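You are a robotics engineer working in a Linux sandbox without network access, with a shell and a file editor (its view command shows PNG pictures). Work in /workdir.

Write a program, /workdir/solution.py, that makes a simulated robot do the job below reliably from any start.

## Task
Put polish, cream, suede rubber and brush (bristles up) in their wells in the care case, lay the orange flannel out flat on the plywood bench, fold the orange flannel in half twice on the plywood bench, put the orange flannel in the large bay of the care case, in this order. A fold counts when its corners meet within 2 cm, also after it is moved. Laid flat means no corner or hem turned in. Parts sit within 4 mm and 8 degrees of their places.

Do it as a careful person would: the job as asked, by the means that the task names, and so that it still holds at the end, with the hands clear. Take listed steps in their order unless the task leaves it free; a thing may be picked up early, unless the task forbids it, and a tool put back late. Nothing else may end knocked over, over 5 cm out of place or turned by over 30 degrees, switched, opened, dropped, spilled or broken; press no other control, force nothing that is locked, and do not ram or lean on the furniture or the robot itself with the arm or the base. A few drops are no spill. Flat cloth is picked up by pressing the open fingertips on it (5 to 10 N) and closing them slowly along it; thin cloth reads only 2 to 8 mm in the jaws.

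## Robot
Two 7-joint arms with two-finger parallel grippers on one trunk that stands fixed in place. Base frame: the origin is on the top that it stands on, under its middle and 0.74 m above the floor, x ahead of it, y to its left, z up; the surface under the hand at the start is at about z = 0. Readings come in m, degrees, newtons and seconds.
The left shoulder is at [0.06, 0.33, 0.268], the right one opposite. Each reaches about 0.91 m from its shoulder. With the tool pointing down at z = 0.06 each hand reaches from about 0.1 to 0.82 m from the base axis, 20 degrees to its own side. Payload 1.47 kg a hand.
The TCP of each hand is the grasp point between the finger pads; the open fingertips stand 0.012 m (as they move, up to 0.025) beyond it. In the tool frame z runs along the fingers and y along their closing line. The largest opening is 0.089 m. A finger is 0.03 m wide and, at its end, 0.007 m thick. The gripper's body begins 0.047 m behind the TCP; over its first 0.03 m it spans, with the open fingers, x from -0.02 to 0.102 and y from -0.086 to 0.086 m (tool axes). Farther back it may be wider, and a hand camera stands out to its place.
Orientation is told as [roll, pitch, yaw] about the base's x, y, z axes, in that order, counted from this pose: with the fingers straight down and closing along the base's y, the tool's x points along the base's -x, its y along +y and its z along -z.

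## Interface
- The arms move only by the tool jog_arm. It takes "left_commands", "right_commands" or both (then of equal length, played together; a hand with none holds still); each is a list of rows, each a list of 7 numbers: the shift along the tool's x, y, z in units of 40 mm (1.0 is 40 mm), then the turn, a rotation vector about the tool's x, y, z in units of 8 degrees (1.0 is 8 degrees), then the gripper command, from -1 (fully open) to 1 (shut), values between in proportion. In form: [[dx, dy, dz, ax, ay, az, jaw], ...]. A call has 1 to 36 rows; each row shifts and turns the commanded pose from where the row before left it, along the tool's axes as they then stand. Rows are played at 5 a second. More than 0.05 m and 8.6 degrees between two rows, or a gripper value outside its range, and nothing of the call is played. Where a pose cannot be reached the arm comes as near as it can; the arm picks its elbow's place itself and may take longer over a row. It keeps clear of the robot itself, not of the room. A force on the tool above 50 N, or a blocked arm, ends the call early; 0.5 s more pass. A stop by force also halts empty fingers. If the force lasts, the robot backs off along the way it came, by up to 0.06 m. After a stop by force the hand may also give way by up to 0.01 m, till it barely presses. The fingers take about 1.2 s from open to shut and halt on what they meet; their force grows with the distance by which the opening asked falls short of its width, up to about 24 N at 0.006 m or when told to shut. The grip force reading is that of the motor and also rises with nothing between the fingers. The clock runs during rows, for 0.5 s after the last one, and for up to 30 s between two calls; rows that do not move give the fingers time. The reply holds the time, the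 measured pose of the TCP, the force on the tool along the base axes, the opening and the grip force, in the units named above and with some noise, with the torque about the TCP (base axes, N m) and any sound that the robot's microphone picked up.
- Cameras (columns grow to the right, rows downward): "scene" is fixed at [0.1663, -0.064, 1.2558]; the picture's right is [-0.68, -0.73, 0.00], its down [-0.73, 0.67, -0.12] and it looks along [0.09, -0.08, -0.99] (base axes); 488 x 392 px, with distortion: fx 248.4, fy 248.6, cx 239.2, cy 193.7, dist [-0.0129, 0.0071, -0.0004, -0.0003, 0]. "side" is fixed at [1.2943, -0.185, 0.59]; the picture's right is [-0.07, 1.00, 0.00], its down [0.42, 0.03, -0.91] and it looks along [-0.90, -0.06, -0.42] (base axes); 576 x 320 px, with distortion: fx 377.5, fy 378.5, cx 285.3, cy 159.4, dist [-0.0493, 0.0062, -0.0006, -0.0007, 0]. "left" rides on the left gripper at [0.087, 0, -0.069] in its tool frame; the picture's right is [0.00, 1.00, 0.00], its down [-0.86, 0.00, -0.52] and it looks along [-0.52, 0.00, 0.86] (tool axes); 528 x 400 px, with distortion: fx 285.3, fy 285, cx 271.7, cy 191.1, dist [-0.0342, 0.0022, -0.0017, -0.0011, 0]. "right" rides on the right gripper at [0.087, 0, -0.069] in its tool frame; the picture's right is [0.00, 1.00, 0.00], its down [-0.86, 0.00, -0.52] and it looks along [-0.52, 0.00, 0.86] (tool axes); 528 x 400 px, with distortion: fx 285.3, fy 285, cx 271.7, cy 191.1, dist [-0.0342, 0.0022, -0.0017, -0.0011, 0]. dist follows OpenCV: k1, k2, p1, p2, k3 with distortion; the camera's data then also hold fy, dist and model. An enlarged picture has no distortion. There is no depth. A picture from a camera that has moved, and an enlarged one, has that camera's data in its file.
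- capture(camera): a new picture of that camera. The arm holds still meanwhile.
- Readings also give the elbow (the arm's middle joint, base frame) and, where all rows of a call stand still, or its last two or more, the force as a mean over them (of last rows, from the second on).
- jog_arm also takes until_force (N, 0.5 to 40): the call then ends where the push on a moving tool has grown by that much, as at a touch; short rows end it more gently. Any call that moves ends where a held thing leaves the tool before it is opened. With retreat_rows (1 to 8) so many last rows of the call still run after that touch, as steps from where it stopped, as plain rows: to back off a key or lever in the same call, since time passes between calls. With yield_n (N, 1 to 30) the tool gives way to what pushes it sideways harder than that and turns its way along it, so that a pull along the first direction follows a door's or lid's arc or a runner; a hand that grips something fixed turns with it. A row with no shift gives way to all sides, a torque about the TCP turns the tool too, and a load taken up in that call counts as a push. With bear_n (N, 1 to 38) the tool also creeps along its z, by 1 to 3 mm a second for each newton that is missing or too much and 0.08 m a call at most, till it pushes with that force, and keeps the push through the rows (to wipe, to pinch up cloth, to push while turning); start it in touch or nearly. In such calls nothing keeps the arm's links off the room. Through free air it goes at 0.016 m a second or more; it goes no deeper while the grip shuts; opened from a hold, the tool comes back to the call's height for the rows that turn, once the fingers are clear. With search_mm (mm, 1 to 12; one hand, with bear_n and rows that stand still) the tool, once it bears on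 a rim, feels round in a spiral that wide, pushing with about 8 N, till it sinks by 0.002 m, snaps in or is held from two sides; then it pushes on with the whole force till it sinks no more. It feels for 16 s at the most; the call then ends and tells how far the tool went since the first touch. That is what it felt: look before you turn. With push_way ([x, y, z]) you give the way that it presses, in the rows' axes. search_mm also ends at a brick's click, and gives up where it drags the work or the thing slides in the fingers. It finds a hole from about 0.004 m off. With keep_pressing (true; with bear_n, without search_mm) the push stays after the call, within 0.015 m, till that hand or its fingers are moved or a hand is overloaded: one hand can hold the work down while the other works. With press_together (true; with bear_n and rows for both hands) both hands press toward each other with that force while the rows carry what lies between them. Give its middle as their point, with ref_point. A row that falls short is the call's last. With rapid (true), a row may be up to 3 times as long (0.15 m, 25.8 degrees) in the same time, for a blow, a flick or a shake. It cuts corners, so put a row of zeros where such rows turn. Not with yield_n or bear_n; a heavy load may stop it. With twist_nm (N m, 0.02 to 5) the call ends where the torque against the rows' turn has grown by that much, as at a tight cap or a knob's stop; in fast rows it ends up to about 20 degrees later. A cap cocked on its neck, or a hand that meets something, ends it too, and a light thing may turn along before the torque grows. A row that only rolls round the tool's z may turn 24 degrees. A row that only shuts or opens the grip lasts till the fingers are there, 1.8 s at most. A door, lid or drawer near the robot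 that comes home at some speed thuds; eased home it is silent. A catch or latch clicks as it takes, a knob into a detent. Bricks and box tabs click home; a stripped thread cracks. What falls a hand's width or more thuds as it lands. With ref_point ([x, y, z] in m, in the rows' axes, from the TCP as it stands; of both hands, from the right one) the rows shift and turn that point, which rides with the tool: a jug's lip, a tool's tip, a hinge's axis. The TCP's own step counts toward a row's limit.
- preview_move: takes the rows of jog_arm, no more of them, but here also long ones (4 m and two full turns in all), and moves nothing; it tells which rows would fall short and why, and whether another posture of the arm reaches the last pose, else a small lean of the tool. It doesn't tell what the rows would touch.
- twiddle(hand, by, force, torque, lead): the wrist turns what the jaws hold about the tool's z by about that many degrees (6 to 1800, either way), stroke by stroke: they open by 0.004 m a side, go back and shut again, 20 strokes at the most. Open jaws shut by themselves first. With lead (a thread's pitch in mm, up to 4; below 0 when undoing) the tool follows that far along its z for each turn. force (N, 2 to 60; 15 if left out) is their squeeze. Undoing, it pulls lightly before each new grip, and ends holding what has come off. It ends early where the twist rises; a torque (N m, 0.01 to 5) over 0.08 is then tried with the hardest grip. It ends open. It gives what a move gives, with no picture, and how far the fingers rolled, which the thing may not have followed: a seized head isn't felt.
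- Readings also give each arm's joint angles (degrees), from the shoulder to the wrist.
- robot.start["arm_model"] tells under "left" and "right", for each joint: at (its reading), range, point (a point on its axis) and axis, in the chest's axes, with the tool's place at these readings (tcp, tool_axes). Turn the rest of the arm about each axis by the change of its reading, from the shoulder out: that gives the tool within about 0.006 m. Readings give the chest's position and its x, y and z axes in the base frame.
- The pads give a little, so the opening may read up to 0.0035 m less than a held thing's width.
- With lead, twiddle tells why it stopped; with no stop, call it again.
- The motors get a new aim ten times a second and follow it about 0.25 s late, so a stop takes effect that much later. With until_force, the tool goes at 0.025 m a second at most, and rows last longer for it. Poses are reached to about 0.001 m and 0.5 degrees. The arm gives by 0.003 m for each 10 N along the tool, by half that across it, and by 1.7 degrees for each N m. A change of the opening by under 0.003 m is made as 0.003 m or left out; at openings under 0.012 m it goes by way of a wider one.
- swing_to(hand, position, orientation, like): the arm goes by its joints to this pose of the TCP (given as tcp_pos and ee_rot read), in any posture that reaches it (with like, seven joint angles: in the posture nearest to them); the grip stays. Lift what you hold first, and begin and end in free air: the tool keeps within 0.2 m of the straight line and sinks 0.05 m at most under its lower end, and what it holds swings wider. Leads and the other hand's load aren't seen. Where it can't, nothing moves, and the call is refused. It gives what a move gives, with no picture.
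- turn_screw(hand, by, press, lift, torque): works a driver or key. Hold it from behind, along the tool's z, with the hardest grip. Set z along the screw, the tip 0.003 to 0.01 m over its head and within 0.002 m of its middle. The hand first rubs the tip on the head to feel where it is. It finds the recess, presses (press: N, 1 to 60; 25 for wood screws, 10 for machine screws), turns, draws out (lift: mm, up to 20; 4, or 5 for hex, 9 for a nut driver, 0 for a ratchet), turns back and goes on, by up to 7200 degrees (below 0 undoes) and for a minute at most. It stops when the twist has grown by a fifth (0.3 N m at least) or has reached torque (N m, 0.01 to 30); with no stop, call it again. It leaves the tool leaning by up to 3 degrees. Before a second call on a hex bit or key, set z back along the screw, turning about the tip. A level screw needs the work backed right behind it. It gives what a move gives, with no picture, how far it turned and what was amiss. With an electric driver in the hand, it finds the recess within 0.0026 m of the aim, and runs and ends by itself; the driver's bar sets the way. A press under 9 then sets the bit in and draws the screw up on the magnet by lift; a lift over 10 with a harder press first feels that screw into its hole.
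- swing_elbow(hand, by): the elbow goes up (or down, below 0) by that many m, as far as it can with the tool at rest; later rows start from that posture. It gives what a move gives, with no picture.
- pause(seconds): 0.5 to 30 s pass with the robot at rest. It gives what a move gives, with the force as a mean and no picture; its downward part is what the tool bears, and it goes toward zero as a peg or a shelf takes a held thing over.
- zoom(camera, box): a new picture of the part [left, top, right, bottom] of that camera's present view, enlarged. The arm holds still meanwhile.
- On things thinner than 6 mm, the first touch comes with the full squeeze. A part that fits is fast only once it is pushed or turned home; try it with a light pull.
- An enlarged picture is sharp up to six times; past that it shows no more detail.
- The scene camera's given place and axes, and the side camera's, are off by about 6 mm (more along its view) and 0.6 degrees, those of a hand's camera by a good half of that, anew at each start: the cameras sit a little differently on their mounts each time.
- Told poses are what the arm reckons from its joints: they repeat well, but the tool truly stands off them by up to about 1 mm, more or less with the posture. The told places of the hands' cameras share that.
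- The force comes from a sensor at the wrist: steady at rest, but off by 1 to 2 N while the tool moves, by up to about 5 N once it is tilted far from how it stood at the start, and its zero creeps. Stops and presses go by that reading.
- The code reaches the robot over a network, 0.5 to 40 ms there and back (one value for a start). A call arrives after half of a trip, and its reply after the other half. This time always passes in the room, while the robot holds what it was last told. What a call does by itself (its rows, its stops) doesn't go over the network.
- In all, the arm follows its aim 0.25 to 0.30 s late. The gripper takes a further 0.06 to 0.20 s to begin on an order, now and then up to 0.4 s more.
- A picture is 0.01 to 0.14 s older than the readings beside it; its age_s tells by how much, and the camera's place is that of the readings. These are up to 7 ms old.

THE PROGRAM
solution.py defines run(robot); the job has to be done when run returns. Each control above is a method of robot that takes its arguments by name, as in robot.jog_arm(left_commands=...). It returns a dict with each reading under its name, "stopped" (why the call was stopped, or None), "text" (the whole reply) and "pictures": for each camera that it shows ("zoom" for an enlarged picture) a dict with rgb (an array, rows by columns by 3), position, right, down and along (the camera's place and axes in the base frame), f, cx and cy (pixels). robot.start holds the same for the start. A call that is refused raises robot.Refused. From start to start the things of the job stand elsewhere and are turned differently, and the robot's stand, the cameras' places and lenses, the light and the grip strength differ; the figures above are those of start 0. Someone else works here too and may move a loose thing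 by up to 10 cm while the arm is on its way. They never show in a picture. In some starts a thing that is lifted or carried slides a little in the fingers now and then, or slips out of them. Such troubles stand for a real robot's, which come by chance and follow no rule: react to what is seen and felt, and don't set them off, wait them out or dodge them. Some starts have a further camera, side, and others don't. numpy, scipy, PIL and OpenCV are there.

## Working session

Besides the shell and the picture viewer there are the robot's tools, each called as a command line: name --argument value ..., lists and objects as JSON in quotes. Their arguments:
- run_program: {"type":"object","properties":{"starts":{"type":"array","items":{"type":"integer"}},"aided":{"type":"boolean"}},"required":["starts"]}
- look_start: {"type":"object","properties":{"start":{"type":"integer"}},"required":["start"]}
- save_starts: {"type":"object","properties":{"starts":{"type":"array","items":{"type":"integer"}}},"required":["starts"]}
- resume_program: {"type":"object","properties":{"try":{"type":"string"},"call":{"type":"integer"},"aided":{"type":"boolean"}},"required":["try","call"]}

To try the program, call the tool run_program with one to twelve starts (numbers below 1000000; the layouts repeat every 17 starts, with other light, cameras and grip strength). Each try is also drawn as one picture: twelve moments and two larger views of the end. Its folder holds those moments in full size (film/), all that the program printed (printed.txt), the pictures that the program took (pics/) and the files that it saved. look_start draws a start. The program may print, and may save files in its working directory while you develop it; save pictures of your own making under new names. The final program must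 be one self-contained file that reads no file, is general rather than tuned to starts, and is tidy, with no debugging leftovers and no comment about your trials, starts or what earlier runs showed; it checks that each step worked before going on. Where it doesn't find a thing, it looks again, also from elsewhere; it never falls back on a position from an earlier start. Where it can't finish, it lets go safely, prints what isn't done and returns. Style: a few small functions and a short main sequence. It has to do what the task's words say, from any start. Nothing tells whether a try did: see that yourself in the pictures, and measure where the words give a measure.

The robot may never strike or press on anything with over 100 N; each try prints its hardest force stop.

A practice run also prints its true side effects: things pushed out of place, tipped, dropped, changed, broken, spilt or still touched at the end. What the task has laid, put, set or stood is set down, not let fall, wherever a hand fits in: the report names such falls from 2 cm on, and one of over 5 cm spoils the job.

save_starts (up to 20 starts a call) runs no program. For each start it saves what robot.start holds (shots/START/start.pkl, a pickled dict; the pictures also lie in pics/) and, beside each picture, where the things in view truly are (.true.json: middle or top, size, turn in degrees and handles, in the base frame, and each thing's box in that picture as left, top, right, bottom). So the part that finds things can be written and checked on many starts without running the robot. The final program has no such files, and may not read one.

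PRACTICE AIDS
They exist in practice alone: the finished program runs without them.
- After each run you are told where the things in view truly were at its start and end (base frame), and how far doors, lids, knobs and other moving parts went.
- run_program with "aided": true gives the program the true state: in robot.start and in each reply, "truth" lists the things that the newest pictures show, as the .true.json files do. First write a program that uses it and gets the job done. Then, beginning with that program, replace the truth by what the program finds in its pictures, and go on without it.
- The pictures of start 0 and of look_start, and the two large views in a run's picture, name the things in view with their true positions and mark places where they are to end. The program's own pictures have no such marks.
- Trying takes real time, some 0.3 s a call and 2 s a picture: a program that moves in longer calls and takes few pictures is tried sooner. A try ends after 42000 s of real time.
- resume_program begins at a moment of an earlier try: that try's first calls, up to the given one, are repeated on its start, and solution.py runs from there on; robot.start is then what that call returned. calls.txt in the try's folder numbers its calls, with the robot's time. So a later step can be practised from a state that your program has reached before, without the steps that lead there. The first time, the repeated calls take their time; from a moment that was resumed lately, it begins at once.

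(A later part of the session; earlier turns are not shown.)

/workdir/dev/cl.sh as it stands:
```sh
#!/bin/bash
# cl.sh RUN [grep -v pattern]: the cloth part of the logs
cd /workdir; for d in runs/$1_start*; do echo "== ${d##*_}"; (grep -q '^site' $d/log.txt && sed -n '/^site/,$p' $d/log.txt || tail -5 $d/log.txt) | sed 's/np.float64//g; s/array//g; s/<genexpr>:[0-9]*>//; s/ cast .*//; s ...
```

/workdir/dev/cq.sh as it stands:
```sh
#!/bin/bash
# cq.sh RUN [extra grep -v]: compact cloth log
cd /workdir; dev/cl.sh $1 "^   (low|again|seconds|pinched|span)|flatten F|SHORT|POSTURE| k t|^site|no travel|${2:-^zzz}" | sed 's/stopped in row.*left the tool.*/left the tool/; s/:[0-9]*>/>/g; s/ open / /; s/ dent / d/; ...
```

```bash
cd /workdir; dev/cq.sh 047
```

```text
== start0 
#0 t266 [208,175] d64 [] 0.27 g [98,110] z [1,1,11,5] bench 
#2 t343 [301,264] d21 [] 0.87 g [254,254] z [1,2,1,2] EDGE 
#3 t391 [298,236] d15 [] 0.81 g [239,246] z [-59,-72,1,1] 
#4 t422 [299,299] d8 [0] 1.00 g [293,295] z [1,1,1,1] fold_once pin z [(3.9),(12.0)] [0.0024,0.0024] 
#5 t493 [302,150] d9 [1] 0.51 top-low [[24,4,5],[-5,0,2]] fold_again 
#6 t514 [299,150] d8 [1] 0.51 top-low [[21,-14,2],[-4,2,2]] faces 0.0027 [ 0.6 0.3 -0.3] pin z [(7.9)] [0.0024] 
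#7 t542 [154,153] d7 [2] 0.27 g [5,15] z [13,3,1,32] put_in_bay 
#8 t564 [152,152] d7 [2] 0.27 g [3,15] z [13,3,1,32] faces 0.0044 [ 0.6 -0.2 1.8] 
#9 t626 [150,149] d6 [2] 0.25 g [4,13] z [30,20,18,50] END t629 0.25 g [4,13] z [30,20,18,50] 
== start1 
#0 t291 [226,158] d62 [] 0.26 g [95,114] z [13,1,1,2] bench 
#2 t375 [297,270] d26 [] 0.88 g [246,255] z [5,2,1,2] EDGE 
#3 t420 [299,229] d11 [] 0.78 g [240,247] z [-65,-72,1,1] 
#4 t451 [300,298] d8 [0] 1.00 g [293,294] z [1,2,1,1] fold_once pin z [(4.7),(4.0)] [0.0023,0.0023] 
#5 t524 [307,149] d17 [] 0.50 top-low [[47,2,3],[-14,0,2]] bench 
#6 t585 [302,124] d25 [] 0.37 g [44,128] z [5,1,1,2] bench 
#8 t671 [298,254] d22 [] 0.82 g [198,202] z [2,1,1,4] EDGE 
#9 t721 [296,225] d32 [] 0.76 g [200,245] z [1,-72,-70,1] 
#10 t750 [300,297] d32 [] 0.97 g [242,271] z [1,1,2,1] EDGE 
#11 t829 [301,231] d53 [] 0.72 g [240,258] z [-61,3,32,-103] 
#12 t859 [300,300] d11 [0] 0.99 g [281,288] z [4,3,3,23] fold_once pin z [(4.2),(4.0)] [0.0023,0.002] 
#13 t936 [304,147] d13 [1] 0.49 top-low [[13,-1,1],[-10,14,13]] fold_again 
#14 t960 [306,148] d15 [] 0.50 top-low [[10,-9,6],[1,17,13]] 
#15 t978 [305,148] d13 [1] 0.49 top-low [[11,-8,6],[1,17,13]] faces 0.0029 [-2.1 -1.1 1.9] pin z [(7.0)] [0.0029] 
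#16 t1007 [155,150] d8 [2] 0.26 G 23 [[-4,-11,14],[-6,7,17],[-1,-3,1],[11,7,11]] put_in_bay 
#17 t1030 [154,150] d8 [2] 0.26 G 24 [[6,11,6],[6,-7,10],[-3,2,-10],[-9,-5,7]] 
#18 t1049 [153,150] d7 [2] 0.26 G 25 [[6,11,6],[6,-7,10],[-4,3,-11],[-9,-7,7]] faces 0.0049 [-3.2 -1.6 6.5] 
#19 t1108 [148,147] d10 [2] 0.25 G 21 [[-5,10,23],[6,-3,28],[2,4,18],[-3,-11,24]] END t1112 0.25 G 21 [[-5,10,23],[6,-3,28],[2,4,18],[-3,-11,24]] 
== start10 
#0 t322 [226,179] d79 [] 0.32 g [88,106] z [1,2,1,4] bench 
#2 t436 [353,121] d66 [] 0.28 g [19,121] z [1,2,1,5] bench 
#4 t546 [271,236] d89 [] 0.55 g [152,186] z [1,22,1,1] EDGE 
#5 t634 [275,185] d69 [] 0.53 g [147,161] z [1,6,16,-7] 
#6 t667 [284,280] d59 [] 0.72 g [162,175] z [1,6,8,8] bench 
#8 t751 [320,143] d57 [] 0.37 g [92,123] z [1,1,1,11] EDGE 
#9 t832 [302,233] d18 [] 0.78 g [236,258] z [1,1,-57,-74] 
#10 t862 [305,291] d21 [] 0.93 g [268,284] z [1,1,5,1] EDGE 
#11 t912 [298,223] d7 [] 0.77 g [239,241] z [-73,-73,1,10] 
#12 t942 [303,300] d22 [] 0.98 g [274,290] z [36,-5,1,11] flatten True 
#13 t984 [218,165] d80 [] 0.26 g [32,71] z [1,3,1,1] no plan {'left': 6} no plan {'left': 4} bench 
#15 t1098 [254,248] d80 [] 0.53 g [102,106] z [1,1,1,1] no plan {'left': 6} bench 
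#17 t1183 [291,224] d95 [] 0.50 g [85,188] z [33,3,1,14] EDGE 
#18 t1256 [260,206] d101 [] 0.43 g [111,160] z [1,-8,1,-14] 
#19 t1291 [305,209] d83 [] 0.46 g [123,163] z [1,4,1,11] STOP t 1364.1 left the tool MISHAP t1364 flatten>spread>hang_up>go:1088 [0.0,0.0032] 
#21 t1385 [256,157] d84 [] 0.32 g [32,57] z [1,16,12,1] END t1388 0.32 g [32,57] z [1,16,12,1] 
== start4 
#0 t326 [194,187] d56 [] 0.33 g [97,112] z [1,2,23,3] bench 
#2 t410 [298,280] d36 [] 0.89 g [244,267] z [1,2,1,1] EDGE 
#3 t455 [299,236] d12 [] 0.81 g [240,251] z [-59,-72,1,13] 
#4 t486 [300,299] d7 [0] 1.00 g [292,292] z [0,11,1,3] fold_once pin z [(6.4),(4.2)] [0.0029,0.0023] 
#5 t559 [303,150] d12 [1] 0.50 top-low [[-41,0,1],[-5,4,2]] fold_again 
#6 t580 [302,150] d14 [1] 0.51 top-low [[-28,29,3],[-2,7,2]] 
#7 t598 [302,149] d17 [] 0.50 top-low [[-28,30,7],[-1,7,2]] 
#8 t616 [301,149] d27 [] 0.50 top-low [[-24,33,15],[-1,6,2]] MISHAP t616 fold_again>slide_to_edge:1367 [0.0888,0.04] 
#9 t620 [301,149] d26 [] 0.50 top-low [[-24,33,15],[-1,6,2]] flatten True 
#10 t667 [246,163] d65 [] 0.35 g [87,103] z [1,1,2,13] EDGE END t782 0.24 g [68,94] z [-729,-739,-739,-739] 
== start5 
#0 t309 [203,177] d71 [] 0.27 g [98,120] z [1,2,1,4] bench 
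#2 t392 [294,257] d40 [] 0.78 g [179,206] z [1,1,3,6] bench 
#3 t448 [310,236] d31 [] 0.76 g [186,193] z [1,2,2,8] EDGE 
#4 t503 [296,220] d31 [] 0.76 g [214,233] z [1,1,-78,-73] 
#5 t533 [301,300] d27 [] 1.00 g [267,269] z [1,1,1,1] EDGE 
#6 t582 [301,239] d29 [] 0.83 g [223,244] z [1,1,-58,-57] 
#7 t612 [301,300] d26 [] 1.00 g [267,269] z [1,1,1,1] EDGE 
#8 t663 [300,239] d26 [] 0.83 g [223,242] z [1,1,-58,-57] 
#9 t692 [301,300] d26 [] 1.00 g [268,269] z [1,1,1,1] EDGE 
#10 t747 [301,239] d27 [] 0.83 g [223,242] z [1,1,-58,-57] 
#11 t777 [301,301] d25 [] 1.00 g [268,270] z [2,1,1,1] flatten True 
#12 t824 [183,174] d42 [] 0.28 g [31,87] z [11,3,1,4] no plan {'left': 6} bench 
#14 t932 [276,121] d69 [] 0.27 g [48,66] z [1,1,1,3] bench 
#16 t1048 [262,151] d58 [] 0.29 g [57,134] z [1,8,1,1] bench 
#18 t1149 [298,229] d82 [] 0.54 g [103,199] z [1,1,58,3] bench 
#20 t1287 [246,228] d62 [] 0.50 g [156,166] z [12,1,-43,7] END t1290 0.50 g [156,166] z [12,1,-43,7] 
== start8 
#0 t276 [234,159] d72 [] 0.29 g [104,110] z [7,2,6,5] bench 
#2 t370 [269,217] d73 [] 0.45 g [97,112] z [2,2,1,4] bench 
#4 t487 [270,240] d48 [] 0.65 g [141,195] z [1,1,6,20] EDGE 
#5 t536 [293,229] d10 [] 0.79 g [236,249] z [12,15,-65,-58] 
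#6 t566 [298,296] d9 [0] 1.00 g [290,292] z [5,3,1,1] fold_once EDGE 
#7 t641 [296,236] d5 [] 0.84 g [237,245] z [5,6,-57,-55] 
#8 t670 [298,295] d11 [0] 0.99 g [288,290] z [5,1,1,1] fold_once EDGE 
#9 t755 [295,237] d7 [] 0.82 g [237,245] z [5,2,-57,-57] 
#10 t785 [298,297] d10 [0] 1.00 g [290,291] z [4,1,1,1] fold_once EDGE 
#11 t868 [297,237] d5 [] 0.85 g [238,245] z [6,5,-58,-55] 
#12 t897 [298,296] d9 [0] 1.00 g [290,291] z [5,1,1,1] fold_once pin z [(3.4),(4.6)] [0.0025,0.0025] 
#13 t963 [304,150] d10 [1] 0.52 top-low [[-7,-4,1],[-30,13,2]] fold_again 
#14 t987 [300,150] d12 [1] 0.51 top-low [[-5,4,11],[-13,30,2]] 
#15 t1005 [299,149] d19 [] 0.51 top-low [[5,15,24],[-13,30,2]] 
#16 t1021 [297,150] d31 [] 0.50 top-low [[7,15,24],[-12,30,2]] MISHAP t1021 fold_again>slide_to_edge:1367 [0.0887,0.0395] 
#17 t1024 [297,150] d30 [] 0.50 top-low [[7,15,24],[-12,30,2]] flatten True 
#18 t1063 [234,179] d73 [] 0.33 g [47,59] z [1,1,2,6] EDGE END t1204 0.35 g [76,152] z [-733,-725,-731,-720] 
```

```bash
cd /workdir; ls; ls runs | tail -10; wc -l src/*.py dev/*; cat src/p5.py
```

```text
dev
pics
runs
shots
solution.py
src
start0
045_start10
045_start4
045_start8
046_start1
047_start0
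047_start1
047_start10
047_start4
047_start5
047_start8
   295 src/p1.py
   112 src/p2.py
   282 src/p3.py
   215 src/p4.py
   140 src/p5.py
   424 src/p6.py
    79 dev/c0.py
     5 dev/c1.py
   126 dev/c2.py
    21 dev/c3.py
    77 dev/c4.py
    39 dev/c5.py
    31 dev/c6.py
    53 dev/c7.py
    54 dev/cl.py
     3 dev/cl.sh
     3 dev/cq.sh
     8 dev/cs.sh
    86 dev/d2.py
    60 dev/dbg.py
    16 dev/e1.py
    30 dev/e2.py
    16 dev/e3.py
    29 dev/e4.py
    16 dev/e5.py
    12 dev/e6.py
    23 dev/e7.py
     4 dev/ed.py
     7 dev/fv.py
     6 dev/g.py
     9 dev/kin.py
     6 dev/ld.py
    30 dev/lib0.py
   105 dev/lib1.py
     2 dev/mk.sh
    36 dev/model.py
    15 dev/mont.py
     7 dev/off.py
    18 dev/q1.py
     2 dev/r1.py
    16 dev/see.py
     3 dev/sl.sh
    42 dev/t1.py
    22 dev/tp.py
     9 dev/view.py
    14 dev/x1.py
    23 dev/x2.py
     4 dev/x3.py
    21 dev/x4.py
    12 dev/x5.py
  2668 total
# ---------------------------------------------------------------- seeing the flannel and the bench

FLANNEL = 0.295  # its side
PITCH = 0.001  # of its maps
SHAPES = [([289, 288], [312, 308], 17), ([289, 138], [313, 156], 14), ([143, 141], [164, 160], 14)]  # box and dent, mm
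FRONT = 0.16  # from the flat flannel's middle to the bench's front edge
OUT = 45  # the way out over the bench's cut corner
Site = namedtuple("Site", "case edge place")  # the case, the cut corner's middle, the flat flannel's middle
Tip = namedtuple("Tip", "at into doubt", defaults=[0])  # the doubt is small for the cloth's own corners
Flannel = namedtuple("Flannel", "middle yaw size dent outline tips")  # the box round it, and how well it fills it


def on_case(points, case):
    """Which of these points lie on the case or close beside it."""
    return (np.abs((points - in_case(case, [0, -0.1], 0)) @ turn(case[2] * UP))[..., :2] < [0.12, 0.188]).all(-1)


def orange_in(picture, middle, half, case):
    """A map round `middle`: the flannel's mask (None if it is not there), and each pixel's place and steepness."""
    plan, places = from_above(picture, middle, half, PITCH)
    rg, gb, _ = colours(plan, 0.8)
    patches = blobs(smoothed((rg > 0.31) & (~on_case(places, case) | (gb > 0.45)), 3, 5), 900)
    mask = max(patches, key=lambda patch: (gb[patch] > 0.5).sum(), default=None)
    if mask is None or (gb[mask] > 0.5).sum() < 500:
        return None, places, None
    return ndimage.binary_fill_holes(mask), places, np.clip(np.percentile(gb[mask], 85) - gb, 0, 1)


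def outline_of(mask, places):
    """Points a millimetre apart round a mask, anticlockwise."""
    points = ndimage.gaussian_filter1d(places[border(mask)], 1.0, axis=0, mode="wrap")
    points = points[::int(np.sign(np.cross(points, np.roll(points, -1, 0))[:, 2].sum())) or 1]
    points = np.r_[points, points[:1]]
    along = np.r_[0, np.cumsum(norm(np.diff(points, axis=0)))]
    return np.stack([np.interp(np.arange(0, along[-1], 0.001), along, axis) for axis in points.T], 1)


def straight(points):
    """The direction of a row of points, and how far they stray from it."""
    offsets = points - points.mean(0)
    way = np.linalg.svd(offsets, full_matrices=False)[2][0]
    return way * np.sign(way @ offsets[-1]), norm(np.cross(offsets, way)).max()


def tips_of(outline, places, steepness):
    """The outline's corners. The cloth's own are square, with straight hems, and lie level; they come first."""
    before, after = unit(outline - np.roll(outline, 14, 0)), unit(np.roll(outline, -14, 0) - outline)
    bend = np.degrees(np.arctan2(np.cross(before, after)[:, 2], (before * after).sum(1)))
    tips = []
    for i in np.flatnonzero((bend == ndimage.maximum_filter1d(bend, 29, mode="wrap")) & (bend > 45)):
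        ways, strays = zip(*(straight(outline[(i + way * np.arange(4, 30)) % len(outline)]) for way in (1, -1)))
        distance = norm(places - outline[i])
        slopes = [steepness[distance <= max(reach, distance.min())].mean() / 0.1 for reach in (0.02, 0.05)]
        angle = abs(wrap(bearing(ways[0]) - bearing(ways[1])))
        doubt = norm([(angle - 90) / 15, max(strays) / 0.0015, *slopes]) ** 2
        tips.append(Tip(outline[i] * [1, 1, 0], bearing(sum(ways)), doubt))
    return sorted(tips, key=lambda tip: tip.doubt)


def flannel_in(picture, middle, half, case):
    """The flannel as this picture shows it round `middle`, or None."""
    mask, places, steepness = orange_in(picture, middle, half, case)
    if mask is None:
        return None
    outline, inner = outline_of(mask, places), ndimage.binary_erosion(mask, iterations=2)
    box = (x, y), size, yaw = cv2.minAreaRect(outline[:, :2].astype("f4") * 1000)
    corners = cv2.boxPoints(box) / 1000
    rim = np.linspace(corners, np.roll(corners, 1, 0), 20).reshape(-1, 1, 2)
    return Flannel(np.array([x / 1000, y / 1000, 0]), yaw + 90 * (size[0] < size[1]), np.sort(size)[::-1] / 1000,
                   norm(rim - outline[:, :2]).min(1).max(), outline, tips_of(outline, places[inner], steepness[inner]))


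def find_flannel(arms, case, guess):
    """Looks down on the flannel, first where it should be and then all over the bench."""
    for spot in [guess, *SEARCH_SPOTS[::-1], guess]:
        for _ in range(4):
            picture = next(views(arms, spot, 0.48, 0.24, slants=(0,)), None) or next(views(arms, spot, 0.4), None)
            flannel = picture and flannel_in(picture, spot + (0.002 + CASE_FLOOR * on_case(spot, case)) * UP, 0.3, case)
            if not flannel:
                break
            if norm(flannel.middle - spot) < 0.04:
                return flannel
            spot = flannel.middle
    raise Unfinished("the flannel was not found")


def has_shape(flannel, folds, slack=0):
    """Whether the flannel lies as it should after so many folds (give or take `slack` mm), with nothing turned in."""
    least, most, dent = SHAPES[folds]
    size, corners = flannel.size * 1000, sum(tip.doubt < 8 for tip in flannel.tips)
    fits = (size + slack > least).all() and (size - slack < most).all() and flannel.dent * 1000 - slack < dent
    return fits and (folds > 0 or corners >= 4)


def corner_of(flannel, way):
    """The flannel's outermost point on this bearing."""
    return flannel.outline[np.argmax(flannel.outline @ heading(way))] * [1, 1, 0]


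def end_of(flannel, way):
    """The middle of the flannel's side that faces about this way, and the way that it does face."""
    left, right = corner_of(flannel, way + 45), corner_of(flannel, way - 45)
    return Tip((left + right) / 2, way + wrap(bearing(left - right) - 90 - way))


def lower_corner(picture, hand, guess, case):
    """The far corner of the half that lies on the bench, on this hand's side; None if it does not lie open."""
    flannel = flannel_in(picture, guess + 0.002 * UP, 0.1, case)
    return min((tip.at for tip in (flannel.tips if flannel else []) if norm(tip.at - guess) < 0.07 and tip.doubt < 10
                and abs(wrap(tip.into + 135 * SIDE[hand])) < 35), key=lambda at: norm(at - guess), default=None)


def cut_corner_in(picture, middle):
    """The middle of the bench's cut far left corner and the x of its front edge; None if they are not in view."""
    plan, places = from_above(picture, middle, 0.22, PITCH)
    rg, gb, _ = colours(plan)
    wood = blobs(smoothed(rg + gb > 0.25, 5, 21), 20000)
    if not wood:
        return None
    rim = outline_of(wood[0], places)
    front, cut, left = ((rim @ heading(way)) for way in (0, OUT, 90))
    x, out, y = (np.median(far[far > far.max() - 0.006]) for far in (front, cut, left))
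    length = np.sqrt(2) * (x + y) - 2 * out
    on_cut = np.count_nonzero(np.abs(cut - out) < 0.003) * 0.001
    if length < 0.1 or on_cut < 0.7 * length or max(x - middle[0], y - middle[1]) > 0.2:
        return None
    return np.array([x, y, 0]) - (length / 2 - 0.002) * heading(OUT), x


def find_site(arms, case):
    """Measures the bench's cut corner, where the flannel can be gripped by its faces, and the free place beside it."""
    for aside in ([0, 0.4], [0, 0.48], [-0.06, 0.34], [0.05, 0.44], [0, 0.56], [0, 0.3]):
        spot = np.r_[case[:2] + aside, 0]
        for picture in itertools.islice(views(arms, spot, 0.4, hands=["left"], slants=(0,)), 2):
            if found := cut_corner_in(picture, spot):
                edge, front = found
                return Site(case, edge, np.array([front - FRONT, max(edge[1] - 0.212, case[1] + 0.24), 0]))
    raise Unfinished("the bench's corner was not found")
```

```bash
cd /workdir; cat src/p6.py
```

```text
# ---------------------------------------------------------------- holding the flannel

EMPTY = 0.0007  # the most that the jaws read with nothing in them
PLEAT, ANY = (0.0017, 0.0039), (0.001, 0.02)  # what they read with a pleat of one layer, or with any cloth
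PINCH, FLAP, MARGIN = 0.034, 0.03, 0.017  # a pinch's opening, and how far it lies from the hem and from the side
HANGING = FLANNEL - FLAP - 0.013  # the length below a pinched hem


def touching(point, yaw, jaw=0, lean=0, toward=0):
    """The pose with the lowest edge of the fingertips at a point."""
    p = pose(point, yaw, jaw, lean, toward)
    tool = axes(p)
    return shifted(p, tool[:, 0] * np.clip(0.06 * tool[2, 0], -0.011, 0.011) - tool[:, 2] * tip_length(jaw))


def with_finger_still(p, jaw, way):
    """The jaws open to this width by moving only the finger that lies toward `way`."""
    line = axes(p)[:, 1]
    return with_jaw(shifted(p, line * np.sign(line @ way) * (jaw - p[6]) / 2), jaw)


def raised(p, by):
    return shifted(p, by * UP)


def held_at(hand, point, yaw):
    """The shut fingertips at a point, leaning as far as the arm needs to reach it."""
    out, high = (point - [0.06, 0.33 * SIDE[hand], 0]) * [1, 1, 0], min(1, point[2] / 0.25)
    beyond = norm(out) - np.clip(norm(out), 0.25 + 0.14 * high, 0.66 - 0.16 * high)
    return touching(point, yaw, 0, np.clip(190 * beyond, -40, 40), bearing(out))


def pinches(hand, point, line, jaw=PINCH):
    """Yields (cost, pose) of the ways to stand both fingertips on a point, to shut along this bearing."""
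    for yaw, lean in itertools.product(wrist_yaws(hand, line + 90), (0, 12, -12, 24, -24)):
        p = touching(point, yaw, jaw, lean, yaw)
        if room({hand: p}) > 0:
            yield 0.0006 * abs(lean), p


def go(arms, way, **options):
    """A move that has to go through with the flannel still in the jaws that held it."""
    if not arms.move(way, **options) or any(arms.width(hand) < EMPTY for hand in arms.holding):
        raise Mishap


def begin(arms, options):
    """Takes the hands to the start of the roomiest of their (cost, way) options. Returns those ways, or None."""
    plans = [dict(zip(options, choice)) for choice in itertools.product(*options.values())]
    plans = [(sum(cost for cost, _ in plan.values()), {hand: way for hand, (_, way) in plan.items()}) for plan in plans]
    plans = [(min(0.02, way_room(ways, 2)) - cost, ways) for cost, ways in plans]
    for merit, ways in sorted(plans, key=lambda plan: -plan[0])[:5]:
        starts = {hand: way[0] for hand, way in ways.items() if hand not in arms.holding}
        if merit > -0.015 and arms.travel(starts) and arms.can_go({hand: way[1:] for hand, way in ways.items()}):
            return ways
    return None


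def press(arms, poses, force):
    """Brings the fingertips down till they stand on the cloth."""
    arms.move({hand: raised(p, 0.016) for hand, p in poses.items()}, step=0.012, until_force=6)
    for _ in range(4):
        before = dict(arms.at)
        arms.move({hand: arms.at[hand] for hand in poses}, rest=3, bear_n=force)
        if all(before[hand][2] - arms.at[hand][2] < 0.004 for hand in poses):
            break


def gripping(arms, hand, widths):
    return widths[0] < arms.width(hand) < widths[1]


def pinch(arms, poses, widths):
    """Presses the open fingertips on the cloth, shuts them slowly along it and lifts the pleat."""
    arms.holding |= set(poses)
    again = dict(poses)
    for along in (0.005, -0.006, None):
        press(arms, again, 6)
        jaws = [PINCH, *np.linspace(PINCH, 0.009, 5), 0, 0, 0]
        arms.move({hand: [with_jaw(arms.at[hand], jaw) for jaw in jaws] for hand in again}, bear_n=7)
        again = {hand: p for hand, p in poses.items() if not gripping(arms, hand, PLEAT)}
        if not (again and along) or widths == ANY and all(gripping(arms, hand, (0.0014, 0.0055)) for hand in poses):
            break
        arms.move({hand: [with_jaw(arms.at[hand], jaw) for jaw in jaws[::-1]] for hand in again}, bear_n=5)
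        again = {hand: shifted(p, along * axes(p)[:, 1]) for hand, p in again.items()}
        arms.move({hand: [raised(arms.at[hand], 0.02), raised(p, 0.02)] for hand, p in again.items()}, step=0.01)
    if not all(gripping(arms, hand, widths) for hand in poses):
        raise Mishap
    go(arms, {hand: raised(arms.at[hand], 0.035) for hand in poses}, step=0.01, rest=2)


def pin(arms, way):
    """Stands the shut fingers on the cloth, leaning toward this bearing so that only the rear one presses."""
    arms.move({hand: touching(fingertips(arms.at[hand]), arms.at[hand][3], 0, 12, way) for hand in arms.holding})
    arms.move({hand: arms.at[hand] for hand in arms.holding}, rest=3, bear_n=4)


def unpin(arms, way, back=0):
    """Opens the front fingers, which lets the cloth spring out, slides it back with the rear ones and lifts off."""
    hands = sorted(arms.holding)
    arms.holding.clear()
    jaws = [0, 0.01, 0.02, 0.03, 0.04]
    arms.move({hand: [with_finger_still(arms.at[hand], jaw, heading(way)) for jaw in jaws] for hand in hands},
              rest=5, bear_n=4)
    if back:
        arms.move({hand: shifted(arms.at[hand], -back * heading(way)) for hand in hands}, step=0.006, rest=2, bear_n=4)
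    arms.move({hand: raised(arms.at[hand], 0.05) for hand in hands}, step=0.015)


def let_go(arms):
    """Lowers whatever the hands hold till they touch down, and opens them there."""
    hands = sorted(arms.holding)
    arms.holding.clear()
    if hands:
        arms.move({hand: raised(arms.at[hand], 0.03 - arms.at[hand][2]) for hand in hands}, step=0.005, until_force=5)
        arms.move({hand: [with_jaw(arms.at[hand], jaw) for jaw in (0.01, 0.02, 0.03, 0.04)] for hand in hands}, rest=2)
        arms.move({hand: raised(arms.at[hand], 0.05) for hand in hands}, step=0.015)


def drag(arms, moves, lines, jaw, spin=0):
    """Presses fingertips lightly on the flannel and slides it, each hand from one point to another."""
    ways = begin(arms, {hand: [
        (cost + 0.00002 * abs(abs(p[3]) - 180), [raised(p, 0.08), p, p + np.r_[end - start, spin, 0, 0, 0]])
        for line in lines for cost, p in pinches(hand, start, line, jaw) if not (cost and spin)]
        for hand, (start, end) in moves.items()})
    if ways is None:
        raise Mishap
    press(arms, {hand: way[1] for hand, way in ways.items()}, 4)
    arms.move({hand: np.r_[way[2][:2], arms.at[hand][2], way[2][3:]] for hand, way in ways.items()},
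              step=0.01, rest=2, bear_n=4)
    go(arms, {hand: raised(arms.at[hand], 0.04) for hand in ways}, step=0.015)


def hem_way(middle, span, yaws, steps, spin=0):
    """The ways of hands that carry a hem of this span through (ahead, height) steps from a point."""
    return {hand: [held_at(hand, middle + turn(spin * UP) @ [x, SIDE[hand] * span / 2, z], yaw + spin) for x, z in steps]
            for hand, yaw in yaws.items()}


def stretch(arms, span):
    """Draws the hands apart till the hem between them is taut. Returns their distance."""
    slack = arms.force("right")[1] - arms.force("left")[1]
    while span < FLANNEL - 2 * MARGIN - 0.005:
        go(arms, {hand: shifted(arms.at[hand], [0, 0.003 * SIDE[hand], 0]) for hand in SIDE}, rest=2)
        if arms.force("right")[1] - arms.force("left")[1] > slack + 2.5:
            break
        span += 0.006
    return span


def hang_up(arms, tips, ahead, middle, steps, widths):
    """Pinches two corners and holds their hem taut at the first step. Returns span and yaws, or None if out of reach."""
    options = {}
    for hand, tip in tips.items():
        side, hem = tip.into - 45 * ahead * SIDE[hand], tip.into + 45 * ahead * SIDE[hand]
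        grips = pinches(hand, tip.at + MARGIN * heading(hem) + FLAP * heading(side), side)
        options[hand] = [(cost, [raised(p, 0.08 * (hand not in arms.holding)), p, raised(p, 0.05),
                                 *hem_way(middle, 0.24, {hand: p[3] + wrap(90 + 90 * ahead - side)}, steps)[hand]])
                         for cost, p in ([(0, arms.at[hand])] if hand in arms.holding else grips)]
    ways = begin(arms, options)
    if ways is None:
        return None
    pinch(arms, {hand: way[1] for hand, way in ways.items() if hand not in arms.holding}, widths)
    yaws = {hand: way[-1][3] for hand, way in ways.items()}
    span = min(0.266, norm(fingertips(arms.at["left"]) - fingertips(arms.at["right"])) - 0.001)
    go(arms, hem_way(middle, span, yaws, steps[:1]), step=0.025, rest=3)
    return stretch(arms, span), yaws


# ---------------------------------------------------------------- laying the flannel flat

TRAIL = [(-0.30, 0.39), (-0.36, 0.375), (-0.30, 0.335), (-0.2, 0.24), (-0.09, 0.09), (-0.04, 0.03), (0, 0.012)]
SPREAD = [(-0.06, 0.325), (-0.11, 0.285), (-0.115, 0.25), (-0.06, 0.215), (0.01, 0.16), (0.09, 0.075)]
OVER_EDGE = [(FRONT + 0.005, 0.025), (FRONT + 0.022, 0.004)]


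def share_a_hem(a, b, slack=30):
    """Whether two tips lie as the two ends of one hem would."""
    apart = a.at - b.at
    turns = np.array([wrap(a.into - bearing(-apart)), wrap(b.into - bearing(apart))])
    return 0.21 < norm(apart) < 0.305 and turns.prod() < 0 and (np.abs(np.abs(turns) - 45) < slack).all()


def lay_out(arms, site, hung, sure):
    """Draws the hanging flannel down over the bench and lets go.

    If it surely hangs by a hem, that hem is let go just beyond the bench's edge, so that the pleats drop out of it,
    and the flannel is then drawn back by its other two corners.
    """
    go(arms, hem_way(site.place, *hung, SPREAD[1:]), step=0.018)
    go(arms, hem_way(site.place, *hung, OVER_EDGE if sure else [(0.115, 0.025), (0.11, 0.008)]), step=0.01)
    arms.holding.clear()
    ways = {hand: [with_finger_still(with_jaw(arms.at[hand], 0), jaw, heading(0)) for jaw in (0.01, 0.02, 0.03, 0.04, 0.04)]
            for hand in SIDE}
    arms.move({hand: way + [shifted(way[-1], [0.012, 0, z]) for z in (0.02, 0.07)] for hand, way in ways.items()}, step=0.015)
    if sure:
        flannel = find_flannel(arms, site.case, site.place + [0.05, 0, 0])
        left, right = (corner_of(flannel, 135 * side) + 0.035 * heading(-45 * side) for side in (1, -1))
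        goal, half = site.place - [FLANNEL / 2 - 0.02, 0, 0], np.array([0, norm(left - right) / 2 + 0.005, 0])
        drag(arms, {"left": (left, goal + half), "right": (right, goal - half)}, [0, 90], 0.01)


def spread(arms, site, left, right, sure=False):
    """Lifts the flannel by two corners and lays it out. False if they are out of reach."""
    ahead = 1 if abs(wrap(right.into + 90 - bearing(left.at - right.at))) > 90 else -1
    hung = hang_up(arms, {"left": left, "right": right}, ahead, site.place, SPREAD + OVER_EDGE, ANY)
    if hung:
        lay_out(arms, site, hung, sure and max(map(arms.width, SIDE)) < PLEAT[1])
    return bool(hung)


def trail_way(end, yaw):
    return [held_at("left", end + [0, y, z], yaw) for y, z in TRAIL]


def trail(arms, end, tips):
    """Lifts the flannel by the first tip in the left hand's reach and draws it out toward `end`. Holds on."""
    for tip in tips:
        ways = begin(arms, {"left": [
            (cost + 0.00002 * abs(yaw - 180), [raised(p, 0.08), p, raised(p, 0.05), *trail_way(end, yaw)])
            for cost, p in pinches("left", tip.at + 0.027 * heading(tip.into), tip.into)
            for yaw in wrist_yaws("left", p[3] + 270 - tip.into, 360)]})
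        if ways:
            pinch(arms, {"left": ways["left"][1]}, ANY)
            go(arms, {"left": ways["left"][3]}, step=0.025, rest=3)
            return go(arms, {"left": ways["left"][4:]}, step=0.02)
    raise Mishap


def second_grips(arms, site, held):
    """Where to take the trailing flannel next: the neighbours of the held corner if they show, else its widest points."""
    middle = held.at - [0, 0.19, 0]
    picture = next(views(arms, middle, 0.4, 0.2, slants=(0, -15, 15, -28, 28)), None)
    flannel = picture and flannel_in(picture, middle + 0.002 * UP, 0.25, site.case)
    if not flannel:
        raise Mishap
    rim = flannel.outline[np.abs(norm(flannel.outline - held.at) - 0.24) < 0.04] * [1, 1, 0]
    widest = [(rim[np.argmax(side * rim[:, 0])], side) for side in (1, -1) if len(rim)]
    return [tip for tip in flannel.tips if tip.doubt < 12 and 0.19 < norm(tip.at - held.at) < 0.305
            and 15 < abs(wrap(tip.into - bearing(held.at - tip.at))) < 80] + [
        Tip(at, bearing(held.at - at) + 45 * side) for at, side in widest]


def flatten(arms, site, flannel, shake):
    """One try at laying the flannel flat: by two corners in view, or by one and the next that then shows."""
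    end = np.array([0.38, site.place[1] + 0.19, 0])
    if shake:
        aside = (flannel.size[0] - flannel.size[1]) / 2 * heading(flannel.yaw % 180)
        trail(arms, end, [Tip(flannel.middle + aside, flannel.yaw + way) for way in (90, 0)])
        return let_go(arms)
    pairs = [sorted(pair, key=lambda tip: -tip.at[1]) for pair in itertools.combinations(flannel.tips, 2)
             if max(tip.doubt for tip in pair) < 8 and share_a_hem(*pair)]
    pairs = sorted(pairs, key=lambda pair: pair[0].doubt + pair[1].doubt)
    if not any(spread(arms, site, left, right, True) for left, right in pairs if left.at[1] - right.at[1] > 0.12):
        trail(arms, end, sorted(flannel.tips, key=lambda tip: tip.doubt + 20 * tip.at[1]))
        held = Tip(end + [0, 0.027, 0], 270)
        if not any(spread(arms, site, held, tip) for tip in second_grips(arms, site, held)):
            let_go(arms)


# ---------------------------------------------------------------- folding the flannel

REACH = 0.042  # from the pinch to the hem, once the pleat is drawn out
TOP = FLANNEL / 2 - REACH
OVERHANG, CLEAR = 0.024, 0.004  # of the cloth's hem and of the lower fingertip, beyond the bench's edge
LAY = [(0.04, HANGING + 0.055), (0.06, HANGING + 0.02), (0.02, HANGING - 0.012), (-0.03, HANGING - 0.035),
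       (-0.065, HANGING - 0.055), (-0.11, HANGING - 0.095)]
RETURN = [(-TOP - 0.004, TOP + 0.002), (-0.7 * TOP, 0.91 * TOP), (-0.3 * TOP, 0.64 * TOP),
          (-0.006, 0.034), (0, 0.016), (0, 0.007)]
FLIP = np.array([(0.03, 0.025, 45), (0.2, 0.075, 25), (0.5, 0.115, 0), (0.75, 0.08, -20), (0.94, 0.032, -15),
                 (1, 0.011, 0)])  # part of the way, height, lean


def lower_hem(arms, site, middle):
    """The middle and the slant of the hem that lies on the bench; None unless it lies open and square."""
    left, right = (lower_corner(arms.picture(hand), hand, middle + [0, SIDE[hand] * FLANNEL / 2, 0], site.case)
                   for hand in SIDE)
    if left is None or right is None or abs(norm(left - right) - FLANNEL + 0.003) > 0.014:
        return None
    middle, slant = (left + right) / 2, bearing(left - right) - 90
    return (middle, slant) if abs(middle[1] - site.place[1]) < 0.018 and abs(slant) < 5 else None


def fold_once(arms, site, flannel):
    """Lifts the far hem, lays the lower half on the bench and brings the hem back over it on to the other hem.

    The hem is let go at the bench's edge, where the pleats drop out of it.
    """
    yaw, far = wrap(flannel.yaw, 90), site.place + [0.06, 0, 0]
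    tips = {hand: Tip(corner_of(flannel, yaw + 45 * side), yaw + 45 * side + 180) for hand, side in SIDE.items()}
    hung = hang_up(arms, tips, 1, far, LAY, PLEAT)
    if not hung:
        raise Mishap
    for _ in range(3):
        go(arms, hem_way(far, *hung, LAY[1:]), step=0.015, rest=2)
        hem = far, 0
        for steps in (RETURN[:3], RETURN[3:]):
            if hem := hem and lower_hem(arms, site, hem[0]):
                go(arms, hem_way(hem[0] - REACH * heading(hem[1]), *hung, steps, hem[1]), step=0.01, rest=2)
        if hem:
            pin(arms, 0)
            edge = site.place[0] + FRONT - 0.004
            arms.move({hand: shifted(p, [edge - fingertips(p)[0], site.place[1] - hem[0][1], 0])
                       for hand, p in arms.at.items()}, step=0.006, rest=2, bear_n=4)
            return unpin(arms, 0, 0.06)
        go(arms, hem_way(far, *hung, [(-0.05, 0.2), LAY[0]]), step=0.02, rest=4)
    lay_out(arms, site, hung, True)


def slide_to_edge(arms, site, flannel, folds, way):
    """Slides the flannel till the side that faces this way juts over the cut corner. Returns it and the far side."""
    for _ in range(5):
        if not has_shape(flannel, folds, 6):
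            break
        way += wrap(flannel.yaw - way, 90)
        hem, aim = end_of(flannel, way), site.edge + OVERHANG * heading(OUT)
        off, spin = (hem.at - aim) @ turn(OUT * UP), wrap(OUT - hem.into)
        if (np.abs(off[:2]) < [0.003, 0.008]).all() and abs(spin) < 3:
            return hem, end_of(flannel, way + 180)
        goal = aim - turn(spin * UP) @ (hem.at - flannel.middle)
        drag(arms, {"left": (flannel.middle, goal)}, [flannel.yaw, flannel.yaw + 90], 0.07, spin)
        flannel, way = find_flannel(arms, site.case, goal), OUT
    raise Mishap


def grip_faces(arms, site, hem, least):
    """Brings one finger up from below the jutting hem and shuts the other on it. Returns how deep it holds it."""
    out, depth = heading(hem.into), (hem.at - site.edge) @ heading(OUT) - CLEAR
    way = [with_finger_still(touching(hem.at + (beyond - depth) * out + z * UP, hem.into + 90, 0, 50, hem.into + 180), jaw, UP)
           for beyond, z, jaw in ((0.035, 0.1, 0.06), (0.035, -0.032, 0.06), (0, -0.032, 0.06), (0, -0.012, 0.045),
                                  (0, 0.002, 0.03), (0, 0.005, 0.009), (0, 0.005, 0))]
    if not (arms.travel({"left": way[0]}) and arms.can_go({"left": way[1:]})):
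        raise Mishap
    go(arms, {"left": way[1]}, step=0.02)
    go(arms, {"left": way[2]}, step=0.012, rest=2)
    go(arms, {"left": way[3:]}, step=0.006, rest=5)
    if arms.width("left") < least:
        arms.move({"left": way[-2::-1]}, step=0.012)
        raise Mishap
    arms.holding.add("left")
    return depth


def fold_again(arms, site, flannel):
    """Grips one end of the strip at the bench's cut corner and turns it over on to the other end."""
    hem, far = slide_to_edge(arms, site, flannel, 1, OUT + wrap(flannel.yaw - OUT, 180))
    depth = grip_faces(arms, site, hem, 0.0019)
    start, end = (side.at - depth * heading(side.into) for side in (hem, far))
    facing = [hem.into + part * wrap(far.into + 180 - hem.into) for part in FLIP[:, 0]]
    go(arms, {"left": [touching(start + part * (end - start) + z * UP, way + 90, 0, lean, way + 180)
                       for (part, z, lean), way in zip(FLIP, facing)]}, step=0.012, rest=2)
    pin(arms, far.into)
    unpin(arms, far.into)


def put_in_bay(arms, site, flannel):
    """Grips the four hems at the bench's cut corner, carries the flannel over and lays it in the large bay."""
    hem, far = slide_to_edge(arms, site, flannel, 2, OUT + 180)
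    depth = grip_faces(arms, site, hem, 0.004)
    case = find_case(arms, site.case, ["right"])
    arms.travel({})
    body, yaw = norm(hem.at - far.at) - depth, case[2]
    end = in_case(case, np.add(BAY, [0, (body - depth) / 2]), CASE_FLOOR)
    way = [touching(hem.at - (depth + back) * heading(OUT) + z * UP, OUT + 90, 0, lean, OUT + 180)
           for back, z, lean in ((0.005, 0.03, 45), (0.04, 0.1, 25), (0.08, 0.19, 10))]
    way += [touching(end + y * heading(yaw + 90) + z * UP, yaw + 180, 0, lean, yaw - 90) for y, z, lean in (
        (0.05, body + 0.07, 25), (0.01 - body, body + 0.05, 35), (-0.005 - body, body + 0.015, 35),
        (0.025 - body, body - 0.015, 35), (-0.03, 0.04, 25), (0, 0.012, 20))]
    go(arms, {"left": way[:3]}, step=0.012)
    go(arms, {"left": way[3:6]}, step=0.015, rest=4)
    go(arms, {"left": way[6:]}, step=0.01, rest=2, until_force=10)
    arms.holding.clear()
    arms.move({"left": [with_finger_still(way[-1], jaw, UP) for jaw in (0.01, 0.02, 0.03)]}, rest=2)
    arms.move({"left": [shifted(arms.at["left"], y * heading(yaw + 90) + z * UP) for y, z in ((0.02, 0.004), (0.026, 0.055))]},
              step=0.008)


def lies_in_bay(flannel, case):
    local = (flannel.outline - in_case(case, BAY, 0)) @ turn(case[2] * UP)
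    return np.abs(local[:, :2]).max() < 0.105


def folds_seen(flannel, case, before):
    """How often the flannel on the bench is folded: once more than before, or still as often. None if it is untidy."""
    if on_case(flannel.outline, case).mean() > 0.1:
        return None
    states = [(0, 0)] if before is None else [(min(before + 1, 2), 0), (before, 6 * (before > 0))]
    return next((folds for folds, slack in states if has_shape(flannel, folds, slack)), None)


def pack_flannel(arms, case):
    """Lays the flannel flat, folds it twice and puts it in the bay, looking at it after each step."""
    site, folds, tries = find_site(arms, case), None, 0
    guess = site.place
    for _ in range(36):
        if folds == 2:
            site = site._replace(case=find_case(arms, site.case))
        flannel = find_flannel(arms, site.case, guess)
        if folds == 2 and lies_in_bay(flannel, site.case) and has_shape(flannel, 2, 6):
            return
        was_folded, folds = bool(folds), folds_seen(flannel, site.case, folds)
        tries = tries + 1 if folds is None else 0
        try:
            if folds is None:
                guess = site.place
                flatten(arms, site, flannel, was_folded or tries % 7 == 0)
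            else:
                guess = [site.place, site.edge - 0.19 * heading(OUT), in_case(site.case, BAY, 0)][folds]
                [fold_once, fold_again, put_in_bay][folds](arms, site, flannel)
        except Mishap:
            let_go(arms)
    raise Unfinished("the flannel does not lie folded in the large bay")


# ---------------------------------------------------------------- the job

def run(robot):
    arms = Arms(robot)
    try:
        pack_flannel(arms, pack_parts(arms))
    except (Unfinished, robot.Refused) as reason:
        let_go(arms)
        print("Not finished:", reason)
    arms.travel({})
```

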